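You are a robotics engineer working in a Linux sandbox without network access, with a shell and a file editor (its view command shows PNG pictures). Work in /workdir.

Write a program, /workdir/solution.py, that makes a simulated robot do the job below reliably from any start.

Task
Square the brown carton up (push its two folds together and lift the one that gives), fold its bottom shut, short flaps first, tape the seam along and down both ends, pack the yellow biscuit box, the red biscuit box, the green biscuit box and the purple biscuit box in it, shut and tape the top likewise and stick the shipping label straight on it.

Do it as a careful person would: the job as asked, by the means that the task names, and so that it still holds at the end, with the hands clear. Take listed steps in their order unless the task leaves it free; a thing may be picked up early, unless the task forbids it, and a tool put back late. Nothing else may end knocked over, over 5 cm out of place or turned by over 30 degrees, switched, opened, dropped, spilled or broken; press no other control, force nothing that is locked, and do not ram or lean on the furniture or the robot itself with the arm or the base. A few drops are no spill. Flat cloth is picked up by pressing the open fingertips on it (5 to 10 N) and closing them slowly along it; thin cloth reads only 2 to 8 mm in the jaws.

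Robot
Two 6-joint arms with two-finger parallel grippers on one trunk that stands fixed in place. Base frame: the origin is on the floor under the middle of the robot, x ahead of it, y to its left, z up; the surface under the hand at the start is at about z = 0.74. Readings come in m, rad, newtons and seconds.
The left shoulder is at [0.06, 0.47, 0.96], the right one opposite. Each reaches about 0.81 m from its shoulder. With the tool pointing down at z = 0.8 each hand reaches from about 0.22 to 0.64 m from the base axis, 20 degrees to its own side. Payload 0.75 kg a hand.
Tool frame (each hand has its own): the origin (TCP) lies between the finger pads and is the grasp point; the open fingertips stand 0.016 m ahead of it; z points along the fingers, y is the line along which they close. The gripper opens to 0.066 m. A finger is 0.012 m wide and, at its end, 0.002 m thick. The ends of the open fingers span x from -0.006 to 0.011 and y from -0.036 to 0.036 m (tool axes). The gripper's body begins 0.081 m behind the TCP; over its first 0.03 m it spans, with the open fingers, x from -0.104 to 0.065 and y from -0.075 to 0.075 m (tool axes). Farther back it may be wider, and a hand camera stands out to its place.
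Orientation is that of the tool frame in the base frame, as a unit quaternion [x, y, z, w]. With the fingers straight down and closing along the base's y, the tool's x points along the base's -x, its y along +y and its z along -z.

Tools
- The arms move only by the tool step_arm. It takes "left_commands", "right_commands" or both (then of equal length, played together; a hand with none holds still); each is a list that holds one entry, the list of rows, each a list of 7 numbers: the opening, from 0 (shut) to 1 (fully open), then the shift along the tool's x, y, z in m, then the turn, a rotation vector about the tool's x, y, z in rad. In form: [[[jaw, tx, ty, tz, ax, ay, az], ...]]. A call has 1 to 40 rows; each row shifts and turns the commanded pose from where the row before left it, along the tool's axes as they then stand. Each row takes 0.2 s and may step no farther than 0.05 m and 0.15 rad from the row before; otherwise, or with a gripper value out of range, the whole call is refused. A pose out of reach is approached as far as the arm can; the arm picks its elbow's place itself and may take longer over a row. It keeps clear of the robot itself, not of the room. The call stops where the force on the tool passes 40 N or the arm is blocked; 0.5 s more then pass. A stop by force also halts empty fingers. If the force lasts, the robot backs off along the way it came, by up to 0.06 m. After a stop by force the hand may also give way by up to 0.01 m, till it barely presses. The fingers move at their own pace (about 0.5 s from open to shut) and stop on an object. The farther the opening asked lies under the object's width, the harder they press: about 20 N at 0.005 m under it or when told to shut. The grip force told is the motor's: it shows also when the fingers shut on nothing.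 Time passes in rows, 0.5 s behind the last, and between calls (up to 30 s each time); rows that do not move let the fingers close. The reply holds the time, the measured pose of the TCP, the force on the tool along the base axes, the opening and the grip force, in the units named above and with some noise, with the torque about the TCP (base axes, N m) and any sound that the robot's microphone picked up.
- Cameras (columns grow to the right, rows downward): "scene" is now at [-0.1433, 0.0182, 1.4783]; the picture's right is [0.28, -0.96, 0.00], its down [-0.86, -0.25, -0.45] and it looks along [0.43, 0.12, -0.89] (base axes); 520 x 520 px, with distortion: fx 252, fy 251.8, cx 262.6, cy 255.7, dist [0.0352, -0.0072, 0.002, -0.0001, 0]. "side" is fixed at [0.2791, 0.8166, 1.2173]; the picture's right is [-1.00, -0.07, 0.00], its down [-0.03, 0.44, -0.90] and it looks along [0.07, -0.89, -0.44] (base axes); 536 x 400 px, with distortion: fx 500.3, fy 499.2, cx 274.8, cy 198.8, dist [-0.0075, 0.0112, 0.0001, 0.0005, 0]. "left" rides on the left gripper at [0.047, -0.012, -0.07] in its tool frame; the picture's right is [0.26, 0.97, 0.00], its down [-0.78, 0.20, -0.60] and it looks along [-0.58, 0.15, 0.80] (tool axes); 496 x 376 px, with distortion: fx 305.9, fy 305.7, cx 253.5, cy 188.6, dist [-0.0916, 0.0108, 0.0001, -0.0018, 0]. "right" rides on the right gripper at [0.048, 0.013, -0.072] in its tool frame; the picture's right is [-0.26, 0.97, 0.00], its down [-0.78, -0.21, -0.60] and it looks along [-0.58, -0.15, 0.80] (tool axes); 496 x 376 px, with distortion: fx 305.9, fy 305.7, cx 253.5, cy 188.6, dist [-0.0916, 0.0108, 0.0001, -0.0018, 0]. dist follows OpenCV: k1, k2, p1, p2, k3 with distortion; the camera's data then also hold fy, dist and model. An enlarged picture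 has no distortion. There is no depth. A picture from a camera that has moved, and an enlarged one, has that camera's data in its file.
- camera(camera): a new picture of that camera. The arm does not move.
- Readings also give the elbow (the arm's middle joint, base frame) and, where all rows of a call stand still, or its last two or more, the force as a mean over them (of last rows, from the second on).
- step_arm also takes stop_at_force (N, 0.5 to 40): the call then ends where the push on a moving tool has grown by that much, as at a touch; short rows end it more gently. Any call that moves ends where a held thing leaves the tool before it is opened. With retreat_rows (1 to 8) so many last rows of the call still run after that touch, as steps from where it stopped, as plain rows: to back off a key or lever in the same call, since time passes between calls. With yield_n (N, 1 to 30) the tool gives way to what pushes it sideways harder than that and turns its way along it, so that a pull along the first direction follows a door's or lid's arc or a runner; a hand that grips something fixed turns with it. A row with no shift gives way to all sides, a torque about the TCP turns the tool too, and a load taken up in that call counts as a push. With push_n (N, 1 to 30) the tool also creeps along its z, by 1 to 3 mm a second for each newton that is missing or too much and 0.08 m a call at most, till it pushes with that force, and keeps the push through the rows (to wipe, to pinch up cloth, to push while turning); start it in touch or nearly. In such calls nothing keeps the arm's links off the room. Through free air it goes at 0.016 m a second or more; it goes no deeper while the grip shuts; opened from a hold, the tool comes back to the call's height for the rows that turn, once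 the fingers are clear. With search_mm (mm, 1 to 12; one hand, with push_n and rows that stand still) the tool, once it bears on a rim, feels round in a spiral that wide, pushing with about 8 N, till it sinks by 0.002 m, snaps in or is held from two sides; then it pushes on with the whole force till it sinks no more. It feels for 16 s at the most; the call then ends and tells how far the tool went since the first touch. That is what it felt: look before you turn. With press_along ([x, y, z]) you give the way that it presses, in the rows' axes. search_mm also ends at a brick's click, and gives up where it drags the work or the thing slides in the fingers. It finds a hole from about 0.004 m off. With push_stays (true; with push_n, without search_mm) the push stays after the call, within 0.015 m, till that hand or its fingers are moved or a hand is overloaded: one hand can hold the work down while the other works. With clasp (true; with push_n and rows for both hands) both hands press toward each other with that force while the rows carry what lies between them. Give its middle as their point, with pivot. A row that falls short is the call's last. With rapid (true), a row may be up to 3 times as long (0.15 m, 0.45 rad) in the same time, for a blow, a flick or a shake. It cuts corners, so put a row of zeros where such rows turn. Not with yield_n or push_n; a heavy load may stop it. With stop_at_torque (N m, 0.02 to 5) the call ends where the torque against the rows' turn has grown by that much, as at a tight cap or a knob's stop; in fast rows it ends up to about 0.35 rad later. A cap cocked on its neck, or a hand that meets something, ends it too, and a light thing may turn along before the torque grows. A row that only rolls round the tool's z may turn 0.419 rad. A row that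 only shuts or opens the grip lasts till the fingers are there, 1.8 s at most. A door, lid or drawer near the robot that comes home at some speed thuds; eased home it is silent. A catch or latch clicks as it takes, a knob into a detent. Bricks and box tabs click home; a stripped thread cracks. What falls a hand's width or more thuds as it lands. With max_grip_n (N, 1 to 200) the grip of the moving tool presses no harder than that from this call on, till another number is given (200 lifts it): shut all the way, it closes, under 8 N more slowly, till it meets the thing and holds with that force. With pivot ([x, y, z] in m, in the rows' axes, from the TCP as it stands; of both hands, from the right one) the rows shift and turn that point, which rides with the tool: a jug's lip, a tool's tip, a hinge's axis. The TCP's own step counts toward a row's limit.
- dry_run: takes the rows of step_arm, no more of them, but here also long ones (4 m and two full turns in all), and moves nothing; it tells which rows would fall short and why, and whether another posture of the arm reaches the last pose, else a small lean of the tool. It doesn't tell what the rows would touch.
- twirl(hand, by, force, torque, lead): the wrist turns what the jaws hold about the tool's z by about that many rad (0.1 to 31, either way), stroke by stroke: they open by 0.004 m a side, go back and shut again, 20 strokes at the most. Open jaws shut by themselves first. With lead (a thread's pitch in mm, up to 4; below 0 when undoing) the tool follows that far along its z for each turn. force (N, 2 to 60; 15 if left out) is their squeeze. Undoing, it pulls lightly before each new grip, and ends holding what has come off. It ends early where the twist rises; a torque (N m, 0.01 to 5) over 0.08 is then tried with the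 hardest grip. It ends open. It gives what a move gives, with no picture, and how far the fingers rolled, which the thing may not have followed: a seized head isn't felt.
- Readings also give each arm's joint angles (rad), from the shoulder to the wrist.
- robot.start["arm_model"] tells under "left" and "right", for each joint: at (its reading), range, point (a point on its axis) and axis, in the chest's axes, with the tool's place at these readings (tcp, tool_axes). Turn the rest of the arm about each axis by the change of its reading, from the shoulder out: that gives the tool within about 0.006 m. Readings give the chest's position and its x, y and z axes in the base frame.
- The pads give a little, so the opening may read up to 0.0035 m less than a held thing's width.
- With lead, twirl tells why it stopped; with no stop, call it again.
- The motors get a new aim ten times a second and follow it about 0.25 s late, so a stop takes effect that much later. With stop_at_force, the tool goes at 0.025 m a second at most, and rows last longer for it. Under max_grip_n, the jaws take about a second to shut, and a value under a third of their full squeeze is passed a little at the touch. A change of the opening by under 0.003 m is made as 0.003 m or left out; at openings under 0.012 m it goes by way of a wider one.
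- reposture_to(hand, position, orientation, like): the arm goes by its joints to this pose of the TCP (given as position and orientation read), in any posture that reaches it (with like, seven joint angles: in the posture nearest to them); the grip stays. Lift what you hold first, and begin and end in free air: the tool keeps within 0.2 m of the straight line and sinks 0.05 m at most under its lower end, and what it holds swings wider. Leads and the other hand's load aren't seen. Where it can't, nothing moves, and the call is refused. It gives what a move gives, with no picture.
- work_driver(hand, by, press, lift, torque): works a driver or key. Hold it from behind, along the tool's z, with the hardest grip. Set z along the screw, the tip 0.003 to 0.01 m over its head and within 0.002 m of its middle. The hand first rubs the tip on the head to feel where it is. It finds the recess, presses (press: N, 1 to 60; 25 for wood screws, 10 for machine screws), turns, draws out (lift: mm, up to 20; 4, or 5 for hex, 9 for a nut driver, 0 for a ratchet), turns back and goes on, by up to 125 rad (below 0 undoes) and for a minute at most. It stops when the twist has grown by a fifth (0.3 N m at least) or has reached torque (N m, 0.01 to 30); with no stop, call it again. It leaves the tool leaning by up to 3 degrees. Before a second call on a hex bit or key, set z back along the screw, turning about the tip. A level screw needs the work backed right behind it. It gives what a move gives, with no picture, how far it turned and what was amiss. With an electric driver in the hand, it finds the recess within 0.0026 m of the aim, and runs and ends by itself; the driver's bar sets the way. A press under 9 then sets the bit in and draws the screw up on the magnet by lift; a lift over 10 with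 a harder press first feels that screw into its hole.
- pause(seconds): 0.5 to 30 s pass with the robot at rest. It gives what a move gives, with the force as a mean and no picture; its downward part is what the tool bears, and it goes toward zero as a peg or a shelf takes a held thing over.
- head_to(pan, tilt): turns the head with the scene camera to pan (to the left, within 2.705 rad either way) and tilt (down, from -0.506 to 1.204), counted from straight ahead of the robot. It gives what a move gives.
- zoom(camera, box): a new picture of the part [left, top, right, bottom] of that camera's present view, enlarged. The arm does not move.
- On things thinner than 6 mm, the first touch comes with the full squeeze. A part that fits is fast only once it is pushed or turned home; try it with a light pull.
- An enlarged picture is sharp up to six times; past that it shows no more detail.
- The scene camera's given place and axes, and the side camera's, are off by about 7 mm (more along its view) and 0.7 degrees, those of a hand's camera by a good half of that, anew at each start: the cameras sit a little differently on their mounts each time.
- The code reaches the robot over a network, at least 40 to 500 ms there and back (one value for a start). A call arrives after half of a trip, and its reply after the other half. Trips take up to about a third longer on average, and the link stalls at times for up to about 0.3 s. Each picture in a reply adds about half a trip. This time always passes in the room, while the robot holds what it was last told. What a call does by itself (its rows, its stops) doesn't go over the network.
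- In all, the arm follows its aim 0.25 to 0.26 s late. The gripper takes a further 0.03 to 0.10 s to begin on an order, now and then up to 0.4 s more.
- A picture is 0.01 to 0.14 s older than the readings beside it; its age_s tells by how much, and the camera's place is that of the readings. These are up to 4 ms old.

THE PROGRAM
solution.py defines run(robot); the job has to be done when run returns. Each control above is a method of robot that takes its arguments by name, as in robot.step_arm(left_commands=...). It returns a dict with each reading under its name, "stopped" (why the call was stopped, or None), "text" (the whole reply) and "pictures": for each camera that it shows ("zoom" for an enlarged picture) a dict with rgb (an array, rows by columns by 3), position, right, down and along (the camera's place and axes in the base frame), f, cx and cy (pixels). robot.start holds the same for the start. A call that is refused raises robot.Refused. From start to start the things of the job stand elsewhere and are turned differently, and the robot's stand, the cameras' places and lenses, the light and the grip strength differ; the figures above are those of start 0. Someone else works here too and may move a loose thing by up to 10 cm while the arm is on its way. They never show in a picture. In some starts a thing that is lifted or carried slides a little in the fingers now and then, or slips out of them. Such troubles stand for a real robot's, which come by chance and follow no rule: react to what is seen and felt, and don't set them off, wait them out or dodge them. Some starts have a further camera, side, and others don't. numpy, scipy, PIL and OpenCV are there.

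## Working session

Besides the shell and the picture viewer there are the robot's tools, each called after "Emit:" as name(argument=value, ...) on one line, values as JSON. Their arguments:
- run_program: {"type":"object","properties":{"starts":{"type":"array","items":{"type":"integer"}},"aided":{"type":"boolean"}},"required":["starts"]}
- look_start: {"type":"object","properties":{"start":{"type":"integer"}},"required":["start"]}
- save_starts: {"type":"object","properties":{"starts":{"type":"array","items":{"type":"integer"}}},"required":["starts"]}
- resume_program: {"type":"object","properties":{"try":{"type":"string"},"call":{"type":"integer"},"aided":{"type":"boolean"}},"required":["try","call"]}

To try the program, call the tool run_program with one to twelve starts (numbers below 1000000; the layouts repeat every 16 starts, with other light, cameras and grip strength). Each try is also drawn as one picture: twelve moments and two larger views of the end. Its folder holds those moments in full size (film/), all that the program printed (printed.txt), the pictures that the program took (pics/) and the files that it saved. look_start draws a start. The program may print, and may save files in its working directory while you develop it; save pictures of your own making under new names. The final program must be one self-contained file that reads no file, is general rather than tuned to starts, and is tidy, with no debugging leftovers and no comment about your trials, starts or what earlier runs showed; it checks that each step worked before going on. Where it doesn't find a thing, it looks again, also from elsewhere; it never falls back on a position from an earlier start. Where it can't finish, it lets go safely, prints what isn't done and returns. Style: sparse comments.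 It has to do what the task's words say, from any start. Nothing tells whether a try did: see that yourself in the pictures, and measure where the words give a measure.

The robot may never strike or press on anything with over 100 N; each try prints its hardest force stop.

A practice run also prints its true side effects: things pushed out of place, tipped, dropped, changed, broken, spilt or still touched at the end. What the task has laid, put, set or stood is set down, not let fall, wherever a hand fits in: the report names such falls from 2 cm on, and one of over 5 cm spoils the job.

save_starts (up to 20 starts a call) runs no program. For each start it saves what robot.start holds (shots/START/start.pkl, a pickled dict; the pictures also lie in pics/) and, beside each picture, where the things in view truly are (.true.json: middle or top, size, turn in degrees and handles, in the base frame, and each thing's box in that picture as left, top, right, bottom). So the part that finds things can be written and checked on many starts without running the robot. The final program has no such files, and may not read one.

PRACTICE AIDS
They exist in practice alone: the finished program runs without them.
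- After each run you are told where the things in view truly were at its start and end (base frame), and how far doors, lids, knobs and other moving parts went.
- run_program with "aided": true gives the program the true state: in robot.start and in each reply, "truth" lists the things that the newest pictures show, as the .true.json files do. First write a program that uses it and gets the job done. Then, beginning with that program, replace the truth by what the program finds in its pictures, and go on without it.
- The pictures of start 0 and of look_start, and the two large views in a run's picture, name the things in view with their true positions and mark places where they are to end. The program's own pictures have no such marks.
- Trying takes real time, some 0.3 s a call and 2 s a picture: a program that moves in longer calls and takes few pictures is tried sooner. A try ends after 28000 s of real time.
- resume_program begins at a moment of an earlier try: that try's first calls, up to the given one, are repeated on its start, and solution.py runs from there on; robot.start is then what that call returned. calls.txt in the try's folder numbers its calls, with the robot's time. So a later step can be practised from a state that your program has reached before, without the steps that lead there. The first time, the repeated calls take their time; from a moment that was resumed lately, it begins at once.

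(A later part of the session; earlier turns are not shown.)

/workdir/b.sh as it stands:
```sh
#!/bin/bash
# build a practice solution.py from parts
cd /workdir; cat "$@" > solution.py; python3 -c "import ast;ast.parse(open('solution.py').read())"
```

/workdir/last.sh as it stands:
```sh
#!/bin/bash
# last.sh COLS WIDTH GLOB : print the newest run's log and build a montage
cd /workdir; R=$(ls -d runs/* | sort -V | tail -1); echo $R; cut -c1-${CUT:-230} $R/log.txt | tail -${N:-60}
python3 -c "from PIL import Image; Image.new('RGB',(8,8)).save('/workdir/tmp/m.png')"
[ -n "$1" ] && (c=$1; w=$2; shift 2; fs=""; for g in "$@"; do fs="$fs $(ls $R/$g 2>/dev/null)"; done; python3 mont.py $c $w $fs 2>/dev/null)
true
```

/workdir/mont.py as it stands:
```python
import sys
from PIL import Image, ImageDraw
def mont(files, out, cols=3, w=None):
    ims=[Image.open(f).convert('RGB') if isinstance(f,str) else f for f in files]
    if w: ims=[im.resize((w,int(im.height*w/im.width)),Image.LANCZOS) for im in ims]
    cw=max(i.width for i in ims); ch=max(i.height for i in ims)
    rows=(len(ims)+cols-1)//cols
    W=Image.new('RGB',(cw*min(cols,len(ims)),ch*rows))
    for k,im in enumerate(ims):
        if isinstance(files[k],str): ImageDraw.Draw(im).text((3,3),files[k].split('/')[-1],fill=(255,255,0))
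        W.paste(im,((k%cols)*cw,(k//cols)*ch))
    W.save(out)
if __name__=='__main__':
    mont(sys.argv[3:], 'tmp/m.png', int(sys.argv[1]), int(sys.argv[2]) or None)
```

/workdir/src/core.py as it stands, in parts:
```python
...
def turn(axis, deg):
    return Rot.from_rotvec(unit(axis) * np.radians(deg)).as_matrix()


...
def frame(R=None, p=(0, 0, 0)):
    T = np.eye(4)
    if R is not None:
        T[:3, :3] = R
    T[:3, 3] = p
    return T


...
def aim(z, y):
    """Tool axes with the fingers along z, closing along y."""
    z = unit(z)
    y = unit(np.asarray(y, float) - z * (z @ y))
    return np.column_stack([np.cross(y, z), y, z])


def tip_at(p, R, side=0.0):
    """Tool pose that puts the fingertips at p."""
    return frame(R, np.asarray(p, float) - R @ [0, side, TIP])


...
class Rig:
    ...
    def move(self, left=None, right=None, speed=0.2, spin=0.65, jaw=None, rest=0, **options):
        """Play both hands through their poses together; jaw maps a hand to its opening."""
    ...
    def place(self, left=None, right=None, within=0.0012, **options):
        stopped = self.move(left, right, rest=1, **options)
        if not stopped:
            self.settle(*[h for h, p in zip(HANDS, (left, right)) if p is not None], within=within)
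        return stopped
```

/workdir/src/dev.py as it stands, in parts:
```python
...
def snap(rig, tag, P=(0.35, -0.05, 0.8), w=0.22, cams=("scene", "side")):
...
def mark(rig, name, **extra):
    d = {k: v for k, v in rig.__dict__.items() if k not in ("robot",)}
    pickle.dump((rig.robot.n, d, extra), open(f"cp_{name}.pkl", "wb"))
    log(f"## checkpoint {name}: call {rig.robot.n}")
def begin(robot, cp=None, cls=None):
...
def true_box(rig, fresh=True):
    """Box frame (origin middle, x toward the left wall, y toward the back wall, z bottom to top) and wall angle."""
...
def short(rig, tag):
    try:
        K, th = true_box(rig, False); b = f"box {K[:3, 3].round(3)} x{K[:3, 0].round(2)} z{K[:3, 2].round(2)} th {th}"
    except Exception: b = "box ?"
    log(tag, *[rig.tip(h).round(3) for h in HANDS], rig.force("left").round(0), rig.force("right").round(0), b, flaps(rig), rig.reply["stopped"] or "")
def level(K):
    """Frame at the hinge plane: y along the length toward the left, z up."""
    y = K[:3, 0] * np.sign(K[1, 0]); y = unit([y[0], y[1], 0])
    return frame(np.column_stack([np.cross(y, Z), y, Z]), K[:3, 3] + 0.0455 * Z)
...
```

View /workdir/tmp/m.png

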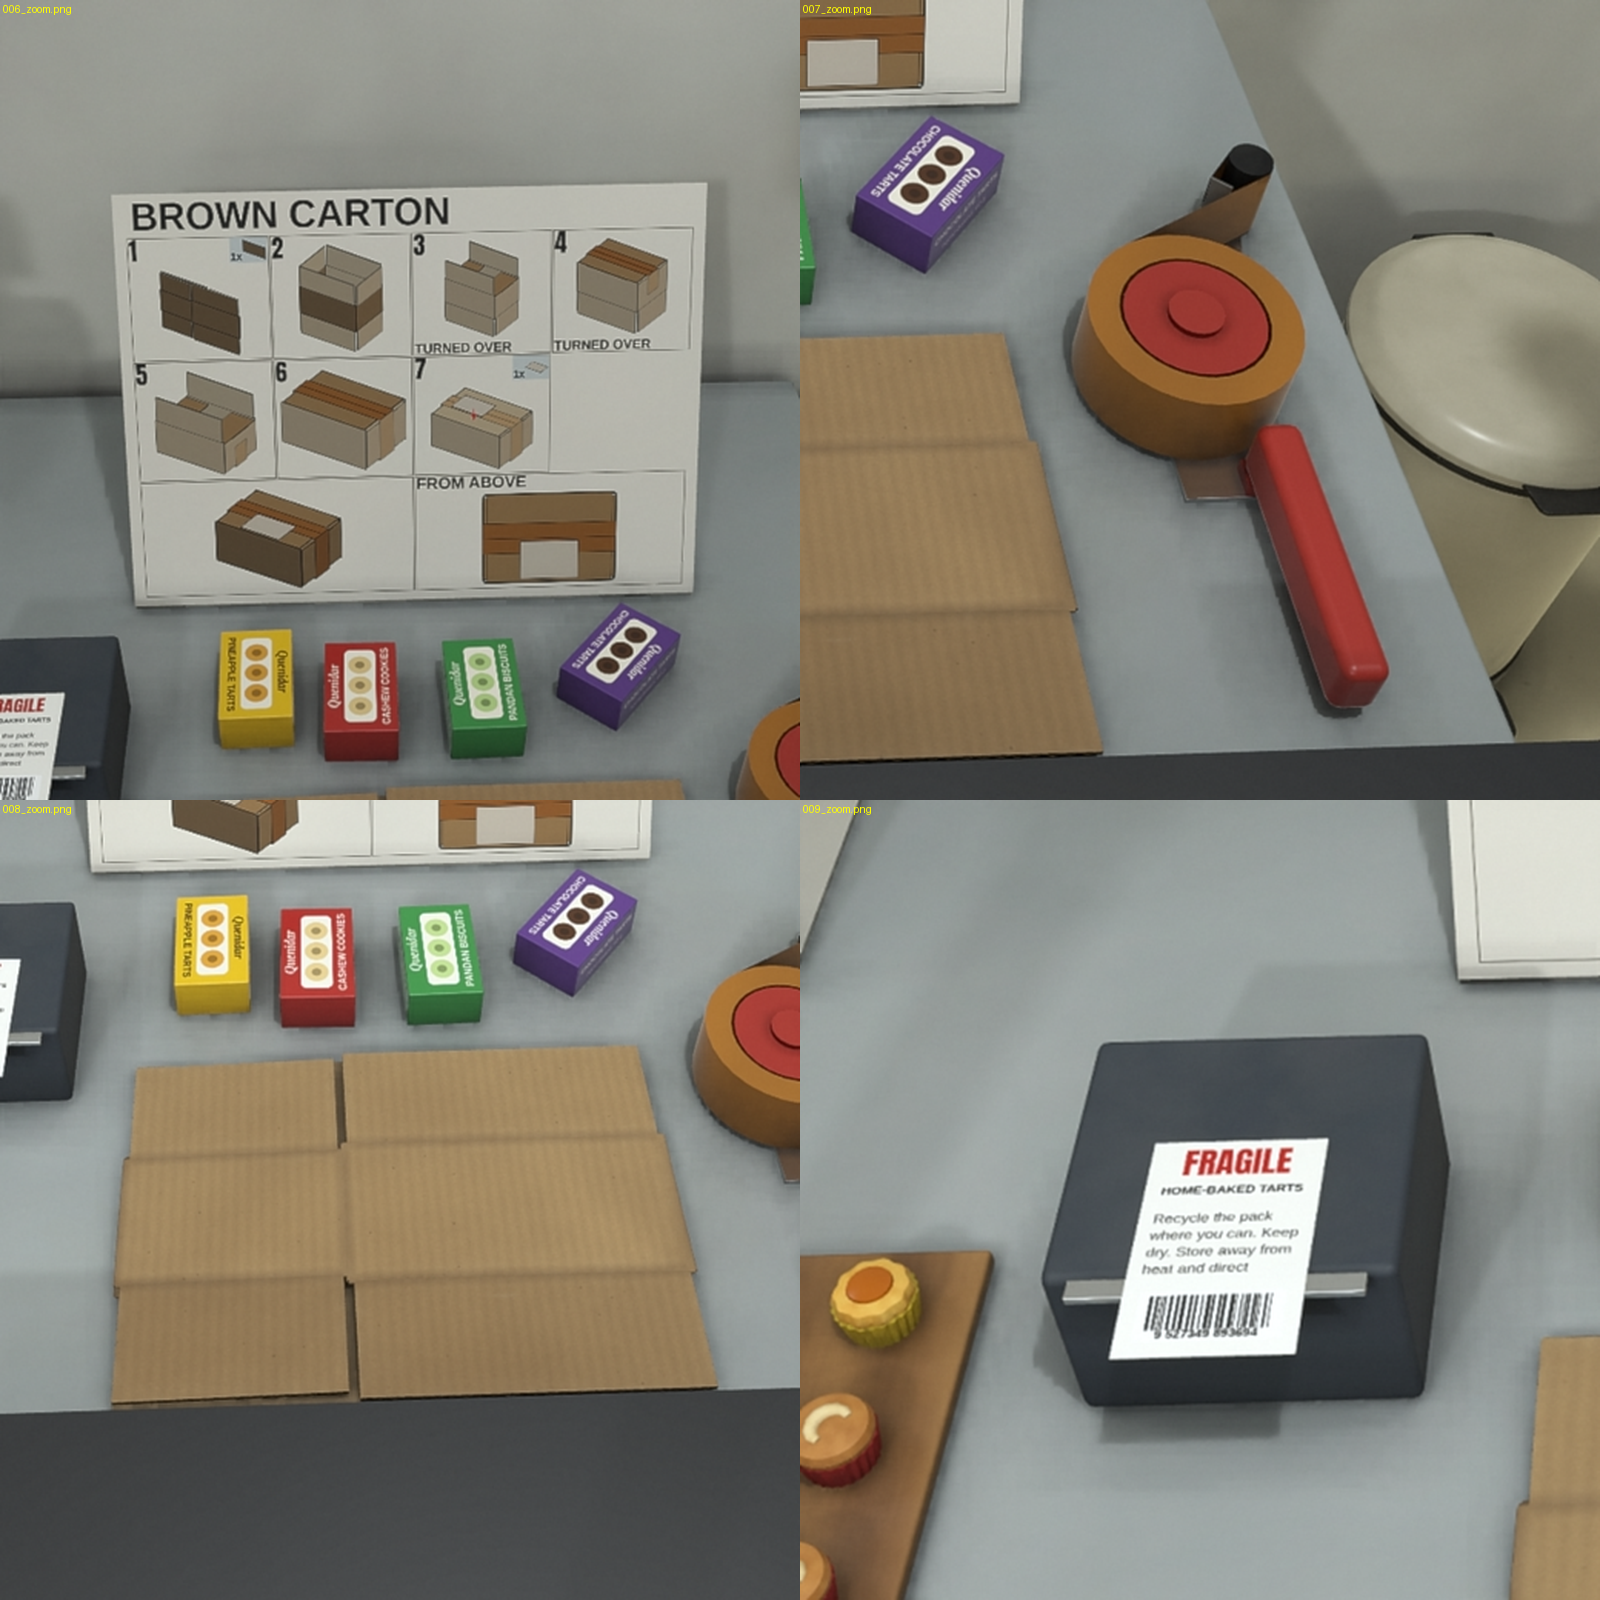

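```bash
cd /workdir && for r in 007 008 009; do echo == $r; sed -n '/^def run/,$p' runs/${r}_start3/solution.py | cut -c1-220 | head -32; grep -a gun runs/${r}_start3/log.txt | cut -c1-170 | head -12; done; ls runs/008* runs/009*
```

```text
== 007
def run(robot):
    rig, _ = begin(robot)
    rig.reply = rig.robot.head_to(pan=-0.08, tilt=0.95)
    rng = np.random.default_rng(1)
    rec = []
    def note(kind):
        for h in HANDS:
            q = rig.joints(h)
            rec.append((kind, h, rig.reply["time_s"], joints_for(h, rig.cmd[h], q), joints_for(h, rig.pose(h), q), q, rig.force(h), rig.reply[h + "_torque"]))
    note("start")
    for i in range(12):
        P = {}
        for h, s in (("left", 1), ("right", -1)):
            while True:
                T = tip_at([rng.uniform(0.28, 0.45), s * rng.uniform(0.13, 0.25), rng.uniform(0.9, 1.0)], turn(X, -s * rng.uniform(-10, 45)) @ turn(Y, rng.uniform(-25, 25)) @ aim(-Z, turn(Z, -s * rng.uniform(-20, 60)) @ 
                q = joints_for(h, T)
                if slack(q) > 0.2 and q[4] > 0.4: break
            P[h] = T
        rig.move(P["left"], P["right"]); note("big")
        rig.move(P["left"], P["right"], rest=1); note("still")
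        if i % 3 == 0:
            d = unit(rng.normal(size=3)) * 0.004
            for k in list(range(1, 5)) + list(range(3, -3, -1)):
                rig.move(shifted(P["left"], d * k), shifted(P["right"], d * k)); note("small")
    pickle.dump(rec, open("rec.pkl", "wb"))
    rig.move(tip_at([0.3, 0.35, 1.0], aim(-Z, Y)), tip_at([0.325, -0.344, 0.9], aim(-Z, Y)))
    rig.reply = rig.robot.camera(camera="right")
    def gun(tag):
        g = truth(rig).get("red tape gun")
        state(rig, tag, ["right"]); log("   gun", g and (g["centre"], g["yaw"], g["tilt"], g["handles"], g["foot_top_z"]))
    rig.go("right", tip_at([0.325, -0.344, 0.742], aim(-Z, Y)), speed=0.1, jaw=0.8); gun("down")
    rig.go("right", rig.cmd["right"], jaw=0.0, rest=2); gun("shut")
   gun ([0.383, -0.327, 0.769], 0.0, 0, [[0.29, -0.344, 0.769]], [0.74, 0.798])
   gun ([0.384, -0.325, 0.769], -1.0, 0, [[0.29, -0.341, 0.769]], [0.74, 0.798])
   gun ([0.374, -0.328, 0.802], 0.0, 14, [[0.283, -0.345, 0.825]], [0.737, 0.868])
   gun ([0.369, -0.326, 0.874], 0.0, 39, [[0.296, -0.344, 0.933]], [0.754, 0.993])
   gun ([0.369, -0.326, 0.874], 0.0, 39, [[0.296, -0.344, 0.933]], [0.754, 0.993])
== 008
def run(robot):
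    rig, _ = begin(robot)
    rig.reply = rig.robot.head_to(pan=-0.08, tilt=0.95)
    def gun(tag):
        g = truth(rig).get("red tape gun")
        state(rig, tag, ["right"]); log("   gun", g and (g["centre"], g["yaw"], g["tilt"], g["handles"], g["foot_top_z"]))
    R = aim([0.15, 0, -1], Y)
    rig.move(tip_at([0.3, 0.35, 1.0], aim(-Z, Y)), tip_at([0.28, -0.344, 0.88], R), rest=1); state(rig, "a"); log(rig.joints("right"))
    rig.settle(*HANDS); state(rig, "settled")
    rig.reply = rig.robot.camera(camera="right")
    rig.go("right", tip_at([0.28, -0.344, 0.746], R), speed=0.1, jaw=0.7, rest=1); gun("down")
    rig.settle("right"); gun("settled")
    rig.go("right", rig.goal("right"), jaw=0.0, rest=2); gun("shut")
    mark(rig, "shut")
    piv = np.array([0.533, -0.344, 0.74]); p0 = rig.goal("right")[:3, 3]
    path = [frame(aim([0.15 - a / 200, 0, -1], Y), piv + turn(Y, a) @ (p0 - piv)) for a in (10, 20, 30, 40, 50)]
    rig.go("right", path, speed=0.08); gun("50")
    snap(rig, "50", P=(0.42, -0.33, 0.88), cams=("right", "side"))
    rig.go("right", frame(aim([-0.2, 0, -1], Y), [0.38, -0.33, 1.06]), speed=0.08, rest=3); gun("hang")
    snap(rig, "hang", P=(0.42, -0.33, 0.92), cams=("right", "side", "scene"))
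    mark(rig, "hang")
   gun ([0.383, -0.327, 0.769], 0.0, 0, [[0.29, -0.344, 0.769]], [0.74, 0.798])
   gun ([0.383, -0.327, 0.769], 0.0, 0, [[0.29, -0.344, 0.769]], [0.74, 0.798])
   gun ([0.384, -0.331, 0.769], 1.0, 0, [[0.291, -0.35, 0.769]], [0.74, 0.798])
== 009
def run(robot):
    rig, _ = begin(robot)
    rig.reply = rig.robot.head_to(pan=-0.08, tilt=0.95)
    def gun(tag):
        g = truth(rig).get("red tape gun")
        state(rig, tag, ["right"]); log("   gun", g and (g["centre"], g["yaw"], g["tilt"], g["handles"], g["foot_top_z"]))
    R = aim([0.15, 0, -1], Y)
    rig.move(tip_at([0.3, 0.35, 1.0], aim(-Z, Y)), tip_at([0.28, -0.344, 0.88], R), rest=1); state(rig, "a"); log(rig.joints("right"))
    rig.settle(*HANDS); state(rig, "settled")
    rig.reply = rig.robot.camera(camera="right")
    rig.go("right", tip_at([0.28, -0.344, 0.746], R), speed=0.1, jaw=0.7, rest=1); gun("down")
    rig.settle("right"); gun("settled")
    rig.go("right", rig.goal("right"), jaw=0.0, rest=2); gun("shut")
    mark(rig, "shut")
    piv = np.array([0.533, -0.344, 0.74]); p0 = rig.goal("right")[:3, 3]
    path = [frame(aim([0.15 - a / 200, 0, -1], Y), piv + turn(Y, a) @ (p0 - piv)) for a in (10, 20, 30, 40, 50)]
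    rig.go("right", path, speed=0.08); gun("50")
    snap(rig, "50", P=(0.42, -0.33, 0.88), cams=("right", "side"))
    rig.go("right", frame(aim([-0.2, 0, -1], Y), [0.38, -0.33, 1.06]), speed=0.08, rest=3); gun("hang")
    snap(rig, "hang", P=(0.42, -0.33, 0.92), cams=("right", "side", "scene"))
    mark(rig, "hang")
   gun ([0.383, -0.327, 0.769], 0.0, 0, [[0.29, -0.344, 0.769]], [0.74, 0.798])
   gun ([0.383, -0.327, 0.769], 0.0, 0, [[0.29, -0.344, 0.769]], [0.74, 0.798])
   gun ([0.384, -0.33, 0.769], 2.0, 0, [[0.291, -0.35, 0.769]], [0.74, 0.798])
   gun ([0.462, -0.326, 0.869], 0.0, 49, [[0.401, -0.344, 0.94]], [0.733, 1.005])
   gun ([0.387, -0.31, 0.942], 144.0, 93, [[0.392, -0.33, 1.035]], [0.786, 1.099])
runs/008_start3:
calls.txt
cp_shut.pkl
film
film.png
log.txt
pics
printed.txt
solution.py

runs/009_start3:
calls.txt
cp_hang.pkl
cp_shut.pkl
film
film.png
log.txt
pics
printed.txt
s00_50_right.png
s00_50_side.png
s01_hang_right.png
s01_hang_scene.png
s01_hang_side.png
solution.py
```

```bash
cd /workdir && ls runs/010*/ ; python3 mont.py 3 600 runs/009_start3/s01_hang_side.png runs/009_start3/s01_hang_scene.png runs/009_start3/s01_hang_right.png runs/010_start3/s00*side.png runs/010_start3/s01*side.png runs/010_start3/s02*side.png runs/010_start3/s03*.png runs/010_start3/s04*side.png runs/010_start3/s05*side.png; grep -a -A1 " r tip" runs/010_start3/log.txt | cut -c1-170 | head -30
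```

```text
calls.txt
cp_rolled.pkl
film
film.png
log.txt
pics
printed.txt
s00_above_side.png
s01_press_side.png
s02_rolled_side.png
s03_rolled_scene.png
s04_lean-35_side.png
s05_lean-48_side.png
s06_up_side.png
solution.py
above t=30.9 r tip [ 0.2458 -0.1302  1.0194] err mm [-0.6 -0.1 -1.6] deg [-0.2  0.2  0.2] F [ 5.5  9.6 -3. ] o 0.0218 24.7 
   gun ([0.224, -0.101, 0.921], 99.0, 82, [[0.243, -0.113, 1.013]], [0.764, 1.078]) [0.333, -0.138, 0.75] ['red tape gun']
z0.765 t=32.5 r tip [ 0.2454 -0.1293  1.0051] err mm [-1.1  0.6 -0.9] deg [ 0.4 -0.1  0.2] F [1.6 1.9 2.2] o 0.0218 24.6 
   gun ([0.224, -0.101, 0.907], 98.0, 82, [[0.243, -0.112, 0.999]], [0.75, 1.064]) [0.333, -0.138, 0.75] ['red tape gun']
z0.758 t=33.7 r tip [ 0.2456 -0.1282  1.0048] err mm [-1.   1.6  5.8] deg [ 0.9 -0.2  0.2] F [ 2.9  3.5 12. ] o 0.0218 24.9 
   gun ([0.224, -0.1, 0.906], 98.0, 83, [[0.243, -0.112, 0.999]], [0.75, 1.063]) [0.333, -0.138, 0.75] ['red tape gun']
z0.752 t=34.7 r tip [ 0.2455 -0.1275  1.0045] err mm [-1.2  2.  11.5] deg [ 1.7 -0.6  0.2] F [ 0.7  3.2 16.6] o 0.0218 24.8 
   gun ([0.224, -0.1, 0.906], 98.0, 83, [[0.243, -0.111, 0.999]], [0.749, 1.063]) [0.333, -0.138, 0.75] ['red tape gun']
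x0.31 t=36.9 r tip [ 0.2736 -0.1302  0.9987] err mm [-2.9 -0.3  3.7] deg [ 0.3 -0.   0. ] F [-5.6 -5.9 -3.1] o 0.0218 25.2 
   gun ([0.254, -0.09, 0.905], 91.0, 76, [[0.272, -0.112, 0.995]], [0.748, 1.061]) [0.333, -0.138, 0.75] ['red tape gun']
x0.35 t=39.1 r tip [ 0.3139 -0.1306  0.9984] err mm [-2.6 -0.6  3.4] deg [ 0.2  0.2 -0.1] F [-6.7 -7.  -3.9] o 0.0218 25.7 
   gun ([0.294, -0.09, 0.905], 92.0, 76, [[0.312, -0.113, 0.995]], [0.748, 1.062]) [0.333, -0.138, 0.75] ['red tape gun']
x0.39 t=41.3 r tip [ 0.3541 -0.1303  0.9978] err mm [-2.3 -0.4  2.8] deg [0.4 0.4 0.2] F [-8.1 -7.8 -4.7] o 0.0218 25.2 
   gun ([0.334, -0.089, 0.905], 93.0, 76, [[0.353, -0.112, 0.995]], [0.748, 1.062]) [0.333, -0.139, 0.75] ['red tape gun']
--
lean-15 t=44.1 r tip [ 0.2951 -0.1299  0.9835] err mm [-0.2  0.   2.3] deg [ 0.6 -0.1 -0.7] F [6.3 9.3 0. ] o 0.0218 25.5 
   gun ([0.301, -0.09, 0.887], 44.0, 76, [[0.294, -0.114, 0.979]], [0.72, 1.053]) [0.333, -0.139, 0.75] ['red tape gun']
lean-25 t=45.9 r tip [ 0.2584 -0.1302  0.965 ] err mm [ 0.6 -0.3  3.7] deg [ 0.7 -0.2 -0.5] F [ 3.2  7.2 -0.4] o 0.0218 25.4 
   gun ([0.281, -0.093, 0.87], 30.0, 77, [[0.257, -0.116, 0.959]], [0.702, 1.038]) [0.333, -0.139, 0.75] ['red tape gun']
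lean-35 t=47.7 r tip [ 0.2272 -0.1303  0.9394] err mm [ 2.8 -0.5  4.1] deg [ 0.8 -0.5 -0.2] F [0.5 1.3 3.5] o 0.0218 25.0 
   gun ([0.267, -0.096, 0.849], 22.0, 79, [[0.228, -0.118, 0.933]], [0.686, 1.012]) [0.333, -0.139, 0.75] ['red tape gun']
lean-42 t=49.5 r tip [ 0.2061 -0.1277  0.9253] err mm [ 2.   2.1 11.3] deg [ 1.  -1.3 -0.2] F [-2.5 -0.4 11.4] o 0.0218 25.5 
   gun ([0.259, -0.097, 0.841], 18.0, 80, [[0.208, -0.118, 0.918]], [0.685, 0.997]) None ['red tape gun']
lean-48 t=51.1 r tip [ 0.1897 -0.1264  0.9059] err mm [ 0.9  3.3 12.2] deg [ 1.6 -1.4  0.2] F [-3.8 -2.  13.2] o 0.0226 25.1 
   gun ([0.257, -0.091, 0.836], 18.0, 79, [[0.192, -0.117, 0.901]], [0.697, 0.976]) None ['red tape gun']
up t=53.3 r tip [ 0.1874 -0.1329  0.9339] err mm [-1.  -2.7 -2.4] deg [-0.4  0.4 -0.5] F [ -0.8   0.  -10.3] o 0.0218 24.8 
   gun ([0.244, -0.106, 0.85], 14.0, 84, [[0.189, -0.122, 0.926]], [0.697, 1.003]) [0.333, -0.139, 0.75] ['red tape gun']
```

View /workdir/tmp/m.png

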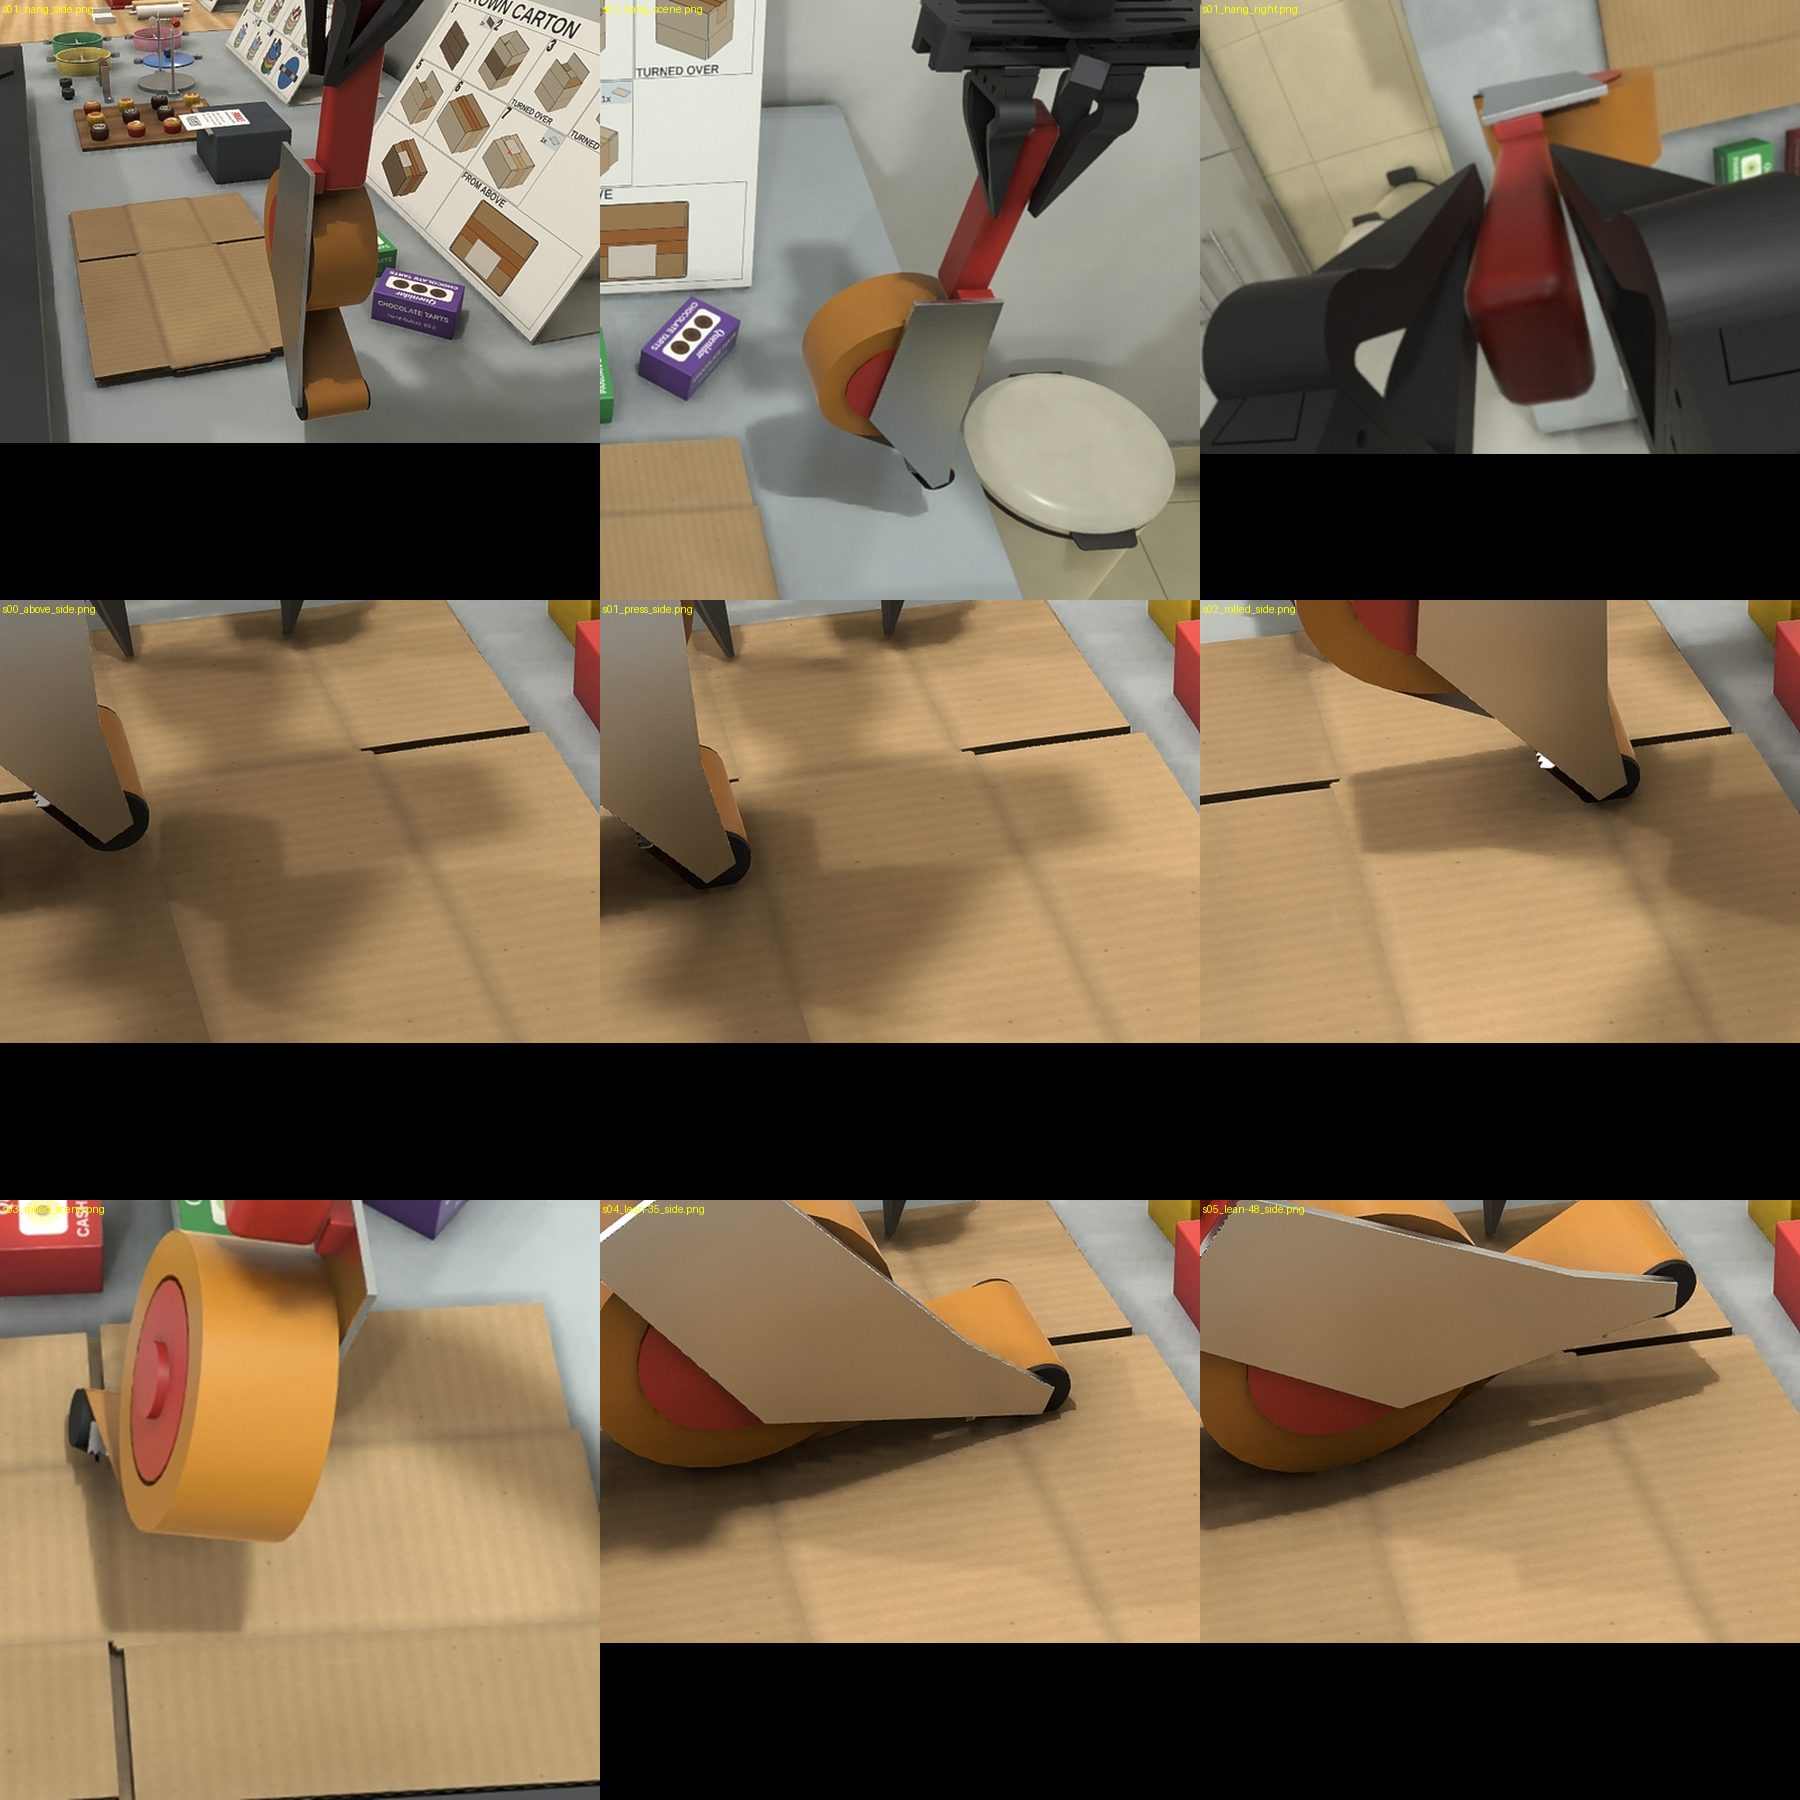

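```bash
cd /workdir && cat > src/exp.py <<'E'
def lpinch(C, s, a, back=0.0, r=0.045):
    """Hand s (1 left) on long flap s (1 back) at angle a."""
    R = aim([0, -s * np.cos(0.55), -np.sin(0.55)], X)
    R = R if R[2, 0] < 0 else R @ turn(Z, 180)
    return C @ frame(turn(Y, -s * a), [s * 0.067, 0, 0]) @ tip_at(np.array([s * 0.0015, s * 0.072, r]) - back * R[:, 2], R)
def side(C, s, p, pitch):
    R = aim([0, -s * np.cos(np.radians(pitch)), -np.sin(np.radians(pitch))], X)
    R = R if R[2, 0] < 0 else R @ turn(Z, 180)
    return C @ tip_at(p, R)
def go(robot):
    rig, e = begin(robot, "036_start3/cp_pinched.pkl")
    C = e["C"]
    def look(tag): true_box(rig); short(rig, tag)
    A = (10, 20, 30, 40, 50, 60, 70)
    rig.move([lpinch(C, 1, a, r=0.043) for a in A], [lpinch(C, -1, a, r=0.043) for a in A], spin=0.4, rest=1); look("70")
    rig.robot.pause(seconds=20)
    A = (60, 50, 42, 36)
    rig.move([lpinch(C, 1, a, r=0.044) for a in A], [lpinch(C, -1, a, r=0.044) for a in A], spin=0.4, rest=1); look("36")
    rig.move(jaw={"left": 0.4, "right": 0.4}, rest=1); look("open")
    rig.move(lpinch(C, 1, 36, 0.06), lpinch(C, -1, 36, 0.06), speed=0.1, rest=1); look("out")
    K, _ = true_box(rig, False); C = level(K)
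    mark(rig, "out", C=C)
    rig.move(side(C, 1, [0.012, 0.13, 0.08], 30), side(C, -1, [-0.05, -0.13, 0.08], 30), jaw={"left": 1, "right": 0})
    rig.place(side(C, 1, [0.012, 0.10, 0.08], 30), side(C, -1, [-0.043, -0.04, 0.06], 30)); look("over")
    for p in ([-0.041, -0.04, 0.025], [-0.034, -0.04, 0.012], [-0.03, -0.04, -0.001]):
        rig.move(right=side(C, -1, p, 30), speed=0.05); look("r")
    rig.place(left=side(C, 1, [0.011, 0.04, 0.07], 30))
    for p in ([0.008, 0.04, 0.025], [0.002, 0.04, 0.012], [0, 0.04, -0.005]):
        rig.move(left=side(C, 1, p, 30), speed=0.05); look("l")
    snap(rig, "both", P=(0.31, -0.03, 0.89))
    rig.move(right=side(C, -1, [-0.03, -0.12, 0.06], 30), speed=0.1); look("r off")
    mark(rig, "held", C=C)
    snap(rig, "held", P=(0.31, -0.03, 0.89))
E
./b.sh src/core.py src/dev.py src/exp.py
```

```text
(no output)
```

Emit:
resume_program(try="runs/036_start3", call=117, aided=true)

```text
start 3: the program ran to its end; ended at 268 s after 36 calls; force stops 0; side effects: parcel left bottom is still touched; parcel back bottom is still touched; picture: runs/037_start3/film.png
truly, at the start (base frame, m): brown carton middle [0.33, 0.002, 0.742], turned -90.0 degrees; yellow biscuit box middle [0.529, 0.051, 0.756], turned -179.0 degrees; brown carton inside top [0.29, 0.002, 0.811], turned -90.0 degrees; red biscuit box middle [0.515, -0.021, 0.756], turned -1.0 degrees; green biscuit box middle [0.515, -0.105, 0.756], turned 1.0 degrees; purple biscuit box middle [0.541, -0.204, 0.756], turned 139.0 degrees; shipping label middle [0.433, 0.2, 0.815], turned -90.0 degrees; brown carton back wall middle [0.33, -0.132, 0.75], turned to 178.0 degrees (shut 90.0, open 0.0); brown carton right wall middle [0.33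, -0.165, 0.744], turned to 2.0 degrees (shut 90.0, open 0.0); brown carton back bottom flap middle [0.25, -0.132, 0.75], turned to 0.0 degrees (shut 90.0, open 0.0); brown carton back top flap middle [0.41, -0.132, 0.75], turned to 0.0 degrees (shut 90.0, open 0.0); brown carton right bottom flap middle [0.254, -0.165, 0.744], turned to -0.0 degrees (shut 90.0, open 0.0); brown carton right top flap middle [0.406, -0.165, 0.744], turned to -0.0 degrees (shut 90.0, open 0.0); brown carton left bottom flap middle [0.254, 0.035, 0.748], turned to 0.0 degrees (shut 90.0, open 0.0); brown carton front bottom flap middle [0.25, 0.002, 0.742], turned to 0.0 degrees (shut 90.0, open 0.0); red tape gun middle [0.383, -0.327, 0.769], turned 0.0 degrees
truly, at the end (base frame, m): brown carton middle [0.3, -0.036, 0.854], turned -86.0 degrees; yellow biscuit box middle [0.529, 0.051, 0.756], turned -179.0 degrees; brown carton inside top [0.369, -0.031, 0.894], turned -86.0 degrees; red biscuit box middle [0.515, -0.021, 0.756], turned -1.0 degrees; green biscuit box middle [0.515, -0.105, 0.756], turned 1.0 degrees; purple biscuit box middle [0.541, -0.204, 0.756], turned 139.0 degrees; shipping label middle [0.433, 0.2, 0.815], turned -90.0 degrees; brown carton front bottom flap middle [0.324, -0.034, 0.924], turned to 44.1 degrees (shut 90.0, open 0.0); brown carton left bottom flap middle [0.364, 0.034, 0.895], turned to 92.0 degrees (shut 90.0, open 0.0); brown carton left wall middle [0.362, 0.068, 0.854], turned to 88.4 degrees (shut 90.0, open 0.0); brown carton back bottom flap middle [0.404, -0.033, 0.902], turned to 86.7 degrees (shut 90.0, open 0.0); brown carton right bottom flap middle [0.374, -0.1, 0.896], turned to 89.5 degrees (shut 90.0, open 0.0); brown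 carton back wall middle [0.438, -0.03, 0.854], turned to 91.6 degrees (shut 90.0, open 0.0); brown carton right wall middle [0.376, -0.135, 0.854], turned to 88.4 degrees (shut 90.0, open 0.0); brown carton front top flap middle [0.298, -0.036, 0.774], turned to -2.0 degrees (shut 90.0, open 0.0); brown carton left top flap middle [0.362, 0.068, 0.778], turned to 1.2 degrees (shut 90.0, open 0.0)
truly, parts that move: brown carton back wall turns from 90 (shut) to 0 (open) degrees: 178 at the start, 91.1 to 178 on the way, 91.6 at the end; brown carton right wall turns from 90 (shut) to 0 (open) degrees: 2 at the start, 2 to 88.9 on the way, 88.4 at the end; brown carton back bottom flap turns from 90 (shut) to 0 (open) degrees: 0 at the start, -1.4 to 86.7 on the way, 86.7 at the end; brown carton back top flap turns from 90 (shut) to 0 (open) degrees: 0 at the start, 0 to 0.7 on the way, 0.7 at the end; brown carton right bottom flap turns from 90 (shut) to 0 (open) degrees: -0 at the start, -0 to 89.5 on the way, 89.5 at the end; brown carton right top flap turns from 90 (shut) to 0 (open) degrees: -0 at the start, -0 to -0 on the way, -0 at the end; brown carton left bottom flap turns from 90 (shut) to 0 (open) degrees: 0 at the start, 0 to 92 on the way, 92 at the end; brown carton front bottom flap turns from 90 (shut) to 0 (open) degrees: 0 at the start, -1.4 to 78 on the way, 44.1 at the end
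```

```bash
cd /workdir && ./last.sh 2 700 's*side.png' 's*scene.png'
```

```text
runs/037_start3
70 [0.337 0.035 0.916] [ 0.292 -0.109  0.918] [2. 0. 4.] [-6. -3.  2.] box [ 0.322 -0.035  0.855] x[-0.06  1.    0.  ] z[-0.02 -0.   -1.  ] th 88.8 bb=66 fb=65 lb=88 rb=88 lt=1 rt=-0 
36 [0.352 0.038 0.935] [ 0.276 -0.112  0.937] [ 0.  0. -1.] [ 7.  3. -0.] box [ 0.32  -0.037  0.855] x[-0.07  1.   -0.02] z[ 0.   -0.01 -1.  ] th 88.5 bb=34 fb=36 lb=87 rb=87 lt=1 rt=-0 
open [0.353 0.038 0.937] [ 0.276 -0.112  0.937] [ 2. -3. -5.] [-2. -1.  1.] box [ 0.32  -0.038  0.854] x[-0.07  1.    0.  ] z[-0.  0. -1.] th 88.5 bb=34 fb=36 lb=87 rb=87 lt=1 rt=-0 
out [0.329 0.086 0.963] [ 0.298 -0.161  0.964] [ 4. -6. -3.] [-0.  0. -6.] box [ 0.32  -0.038  0.854] x[-0.07  1.    0.  ] z[-0.  0. -1.] th 88.5 bb=34 fb=36 lb=87 rb=87 lt=1 rt=-0 
## checkpoint out: call 126
over [0.326 0.063 0.98 ] [ 0.28  -0.081  0.96 ] [-4.  4.  0.] [-6. -2. -1.] box [ 0.32  -0.038  0.854] x[-0.07  1.   -0.  ] z[-0. -0. -1.] th 88.5 bb=34 fb=36 lb=87 rb=87 ft=1 rt=-0 
r [0.327 0.062 0.98 ] [ 0.279 -0.082  0.928] [-3.  4.  0.] [0. 2. 6.] box [ 0.322 -0.038  0.854] x[-0.07  1.   -0.  ] z[-0. -0. -1.] th 88.7 bb=34 fb=60 lb=88 rb=87 ft=-0 rt=-0 
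r [0.326 0.062 0.98 ] [ 0.288 -0.076  0.92 ] [-3.  5. -1.] [-7. -4.  9.] box [ 0.344 -0.033  0.854] x[-0.09  1.    0.  ] z[-0. -0. -1.] th 88.3 bb=34 fb=58 lb=88 rb=87 ft=-3 rt=-0 
r [0.327 0.062 0.98 ] [ 0.292 -0.073  0.914] [-4.  3. -1.] [-6. -3. 13.] box [ 0.347 -0.032  0.854] x[-0.09  1.   -0.  ] z[-0. -0. -1.] th 87.9 bb=34 fb=77 lb=89 rb=88 ft=-4 rt=-0 
l [0.325 0.    0.931] [ 0.293 -0.073  0.913] [-1.  1.  7.] [-4. -1. 12.] box [ 0.361 -0.032  0.853] x[-0.06  1.   -0.  ] z[-0.01 -0.   -1.  ] th 88.1 bb=58 fb=60 lb=88 rb=88 ft=-6 rt=-0 
l [ 0.321 -0.     0.918] [ 0.293 -0.073  0.912] [ 0. -1.  6.] [-3.  0.  8.] box [ 0.364 -0.032  0.853] x[-0.06  1.   -0.  ] z[-0.01 -0.   -1.  ] th 88.2 bb=70 fb=53 lb=88 rb=89 ft=-6 rt=-0 
l [ 0.318 -0.001  0.9  ] [ 0.293 -0.073  0.911] [0. 1. 8.] [-4. -0.  8.] box [ 0.366 -0.033  0.853] x[-0.05  1.   -0.  ] z[-0.01 -0.   -1.  ] th 88.2 bb=85 fb=53 lb=90 rb=90 ft=-6 lt=1 
r off [ 0.317 -0.001  0.898] [ 0.295 -0.16   0.961] [-0.  1.  6.] [ 6.  4. -3.] box [ 0.369 -0.033  0.854] x[-0.07  1.    0.  ] z[-0.  0. -1.] th 88.4 bb=87 fb=44 lb=92 rb=90 ft=-2 lt=1 
## checkpoint held: call 151
```

View /workdir/tmp/m.png

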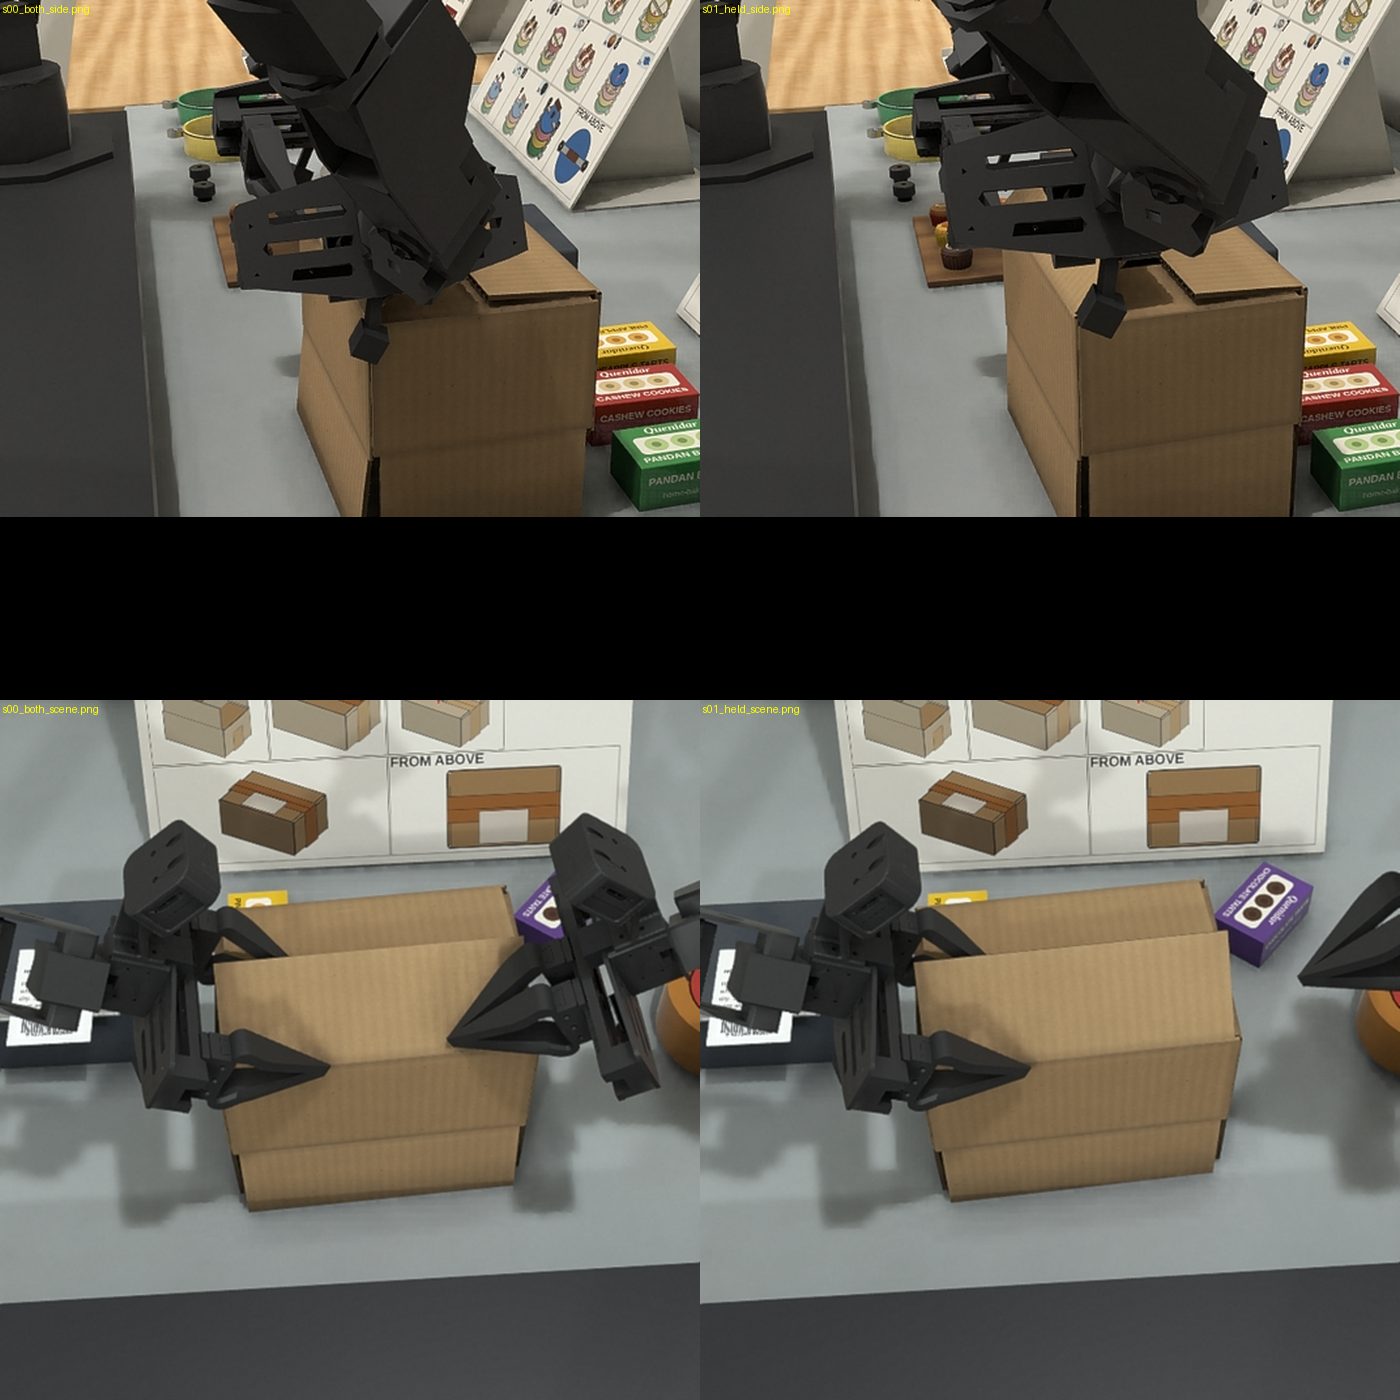

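```bash
cd /workdir
cat > src/exp.py <<'E'
def lpinch(C, s, a, back=0.0, r=0.045, y=0.08):
    """Hand s (1 left) on long flap s (1 back) at angle a."""
    R = aim([0, -s * np.cos(0.55), -np.sin(0.55)], X)
    R = R if R[2, 0] < 0 else R @ turn(Z, 180)
    return C @ frame(turn(Y, -s * a), [s * 0.067, 0, 0]) @ tip_at(np.array([s * 0.0015, s * y, r]) - back * R[:, 2], R)
def side(C, s, p, pitch):
    R = aim([0, -s * np.cos(np.radians(pitch)), -np.sin(np.radians(pitch))], X)
    R = R if R[2, 0] < 0 else R @ turn(Z, 180)
    return C @ tip_at(p, R)
def go(robot):
    rig, e = begin(robot, "036_start3/cp_pinched.pkl")
    C = e["C"]
    def look(tag): true_box(rig); short(rig, tag)
    rig.move(jaw={"left": 0.3, "right": 0.3})
    rig.move(lpinch(C, 1, 0), lpinch(C, -1, 0), rest=1)
    rig.move(jaw={"left": 0, "right": 0}, rest=2)
    for A in ((10, 20, 30, 40, 50, 60, 70), (78,), (86,)):
        rig.move([lpinch(C, 1, a) for a in A], [lpinch(C, -1, a) for a in A], spin=0.4, rest=1); look(f"{A[-1]}")
    rig.robot.pause(seconds=25)
    A = (70, 60, 50, 45)
    rig.move([lpinch(C, 1, a) for a in A], [lpinch(C, -1, a) for a in A], spin=0.4, rest=1); look("45")
    rig.move(jaw={"left": 0.4, "right": 0.4}, rest=1)
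    rig.move(lpinch(C, 1, 45, 0.05), lpinch(C, -1, 45, 0.05), speed=0.1, rest=1); look("out")
    K, _ = true_box(rig, False); C = level(K)
    mark(rig, "out", C=C)
    rig.move(side(C, 1, [0.0, 0.13, 0.08], 35), side(C, -1, [-0.05, -0.16, 0.08], 30), jaw={"left": 1, "right": 0})
    rig.place(left=side(C, 1, [0.0, 0.02, 0.06], 35))
    for z in (0.025, 0.012, 0, -0.008):
        rig.move(left=side(C, 1, [0, 0.02, z], 35), speed=0.05); look("l")
    mark(rig, "held", C=C)
    snap(rig, "held", P=(0.31, -0.03, 0.89))
E
./b.sh src/core.py src/dev.py src/exp.py
```

```text
(no output)
```

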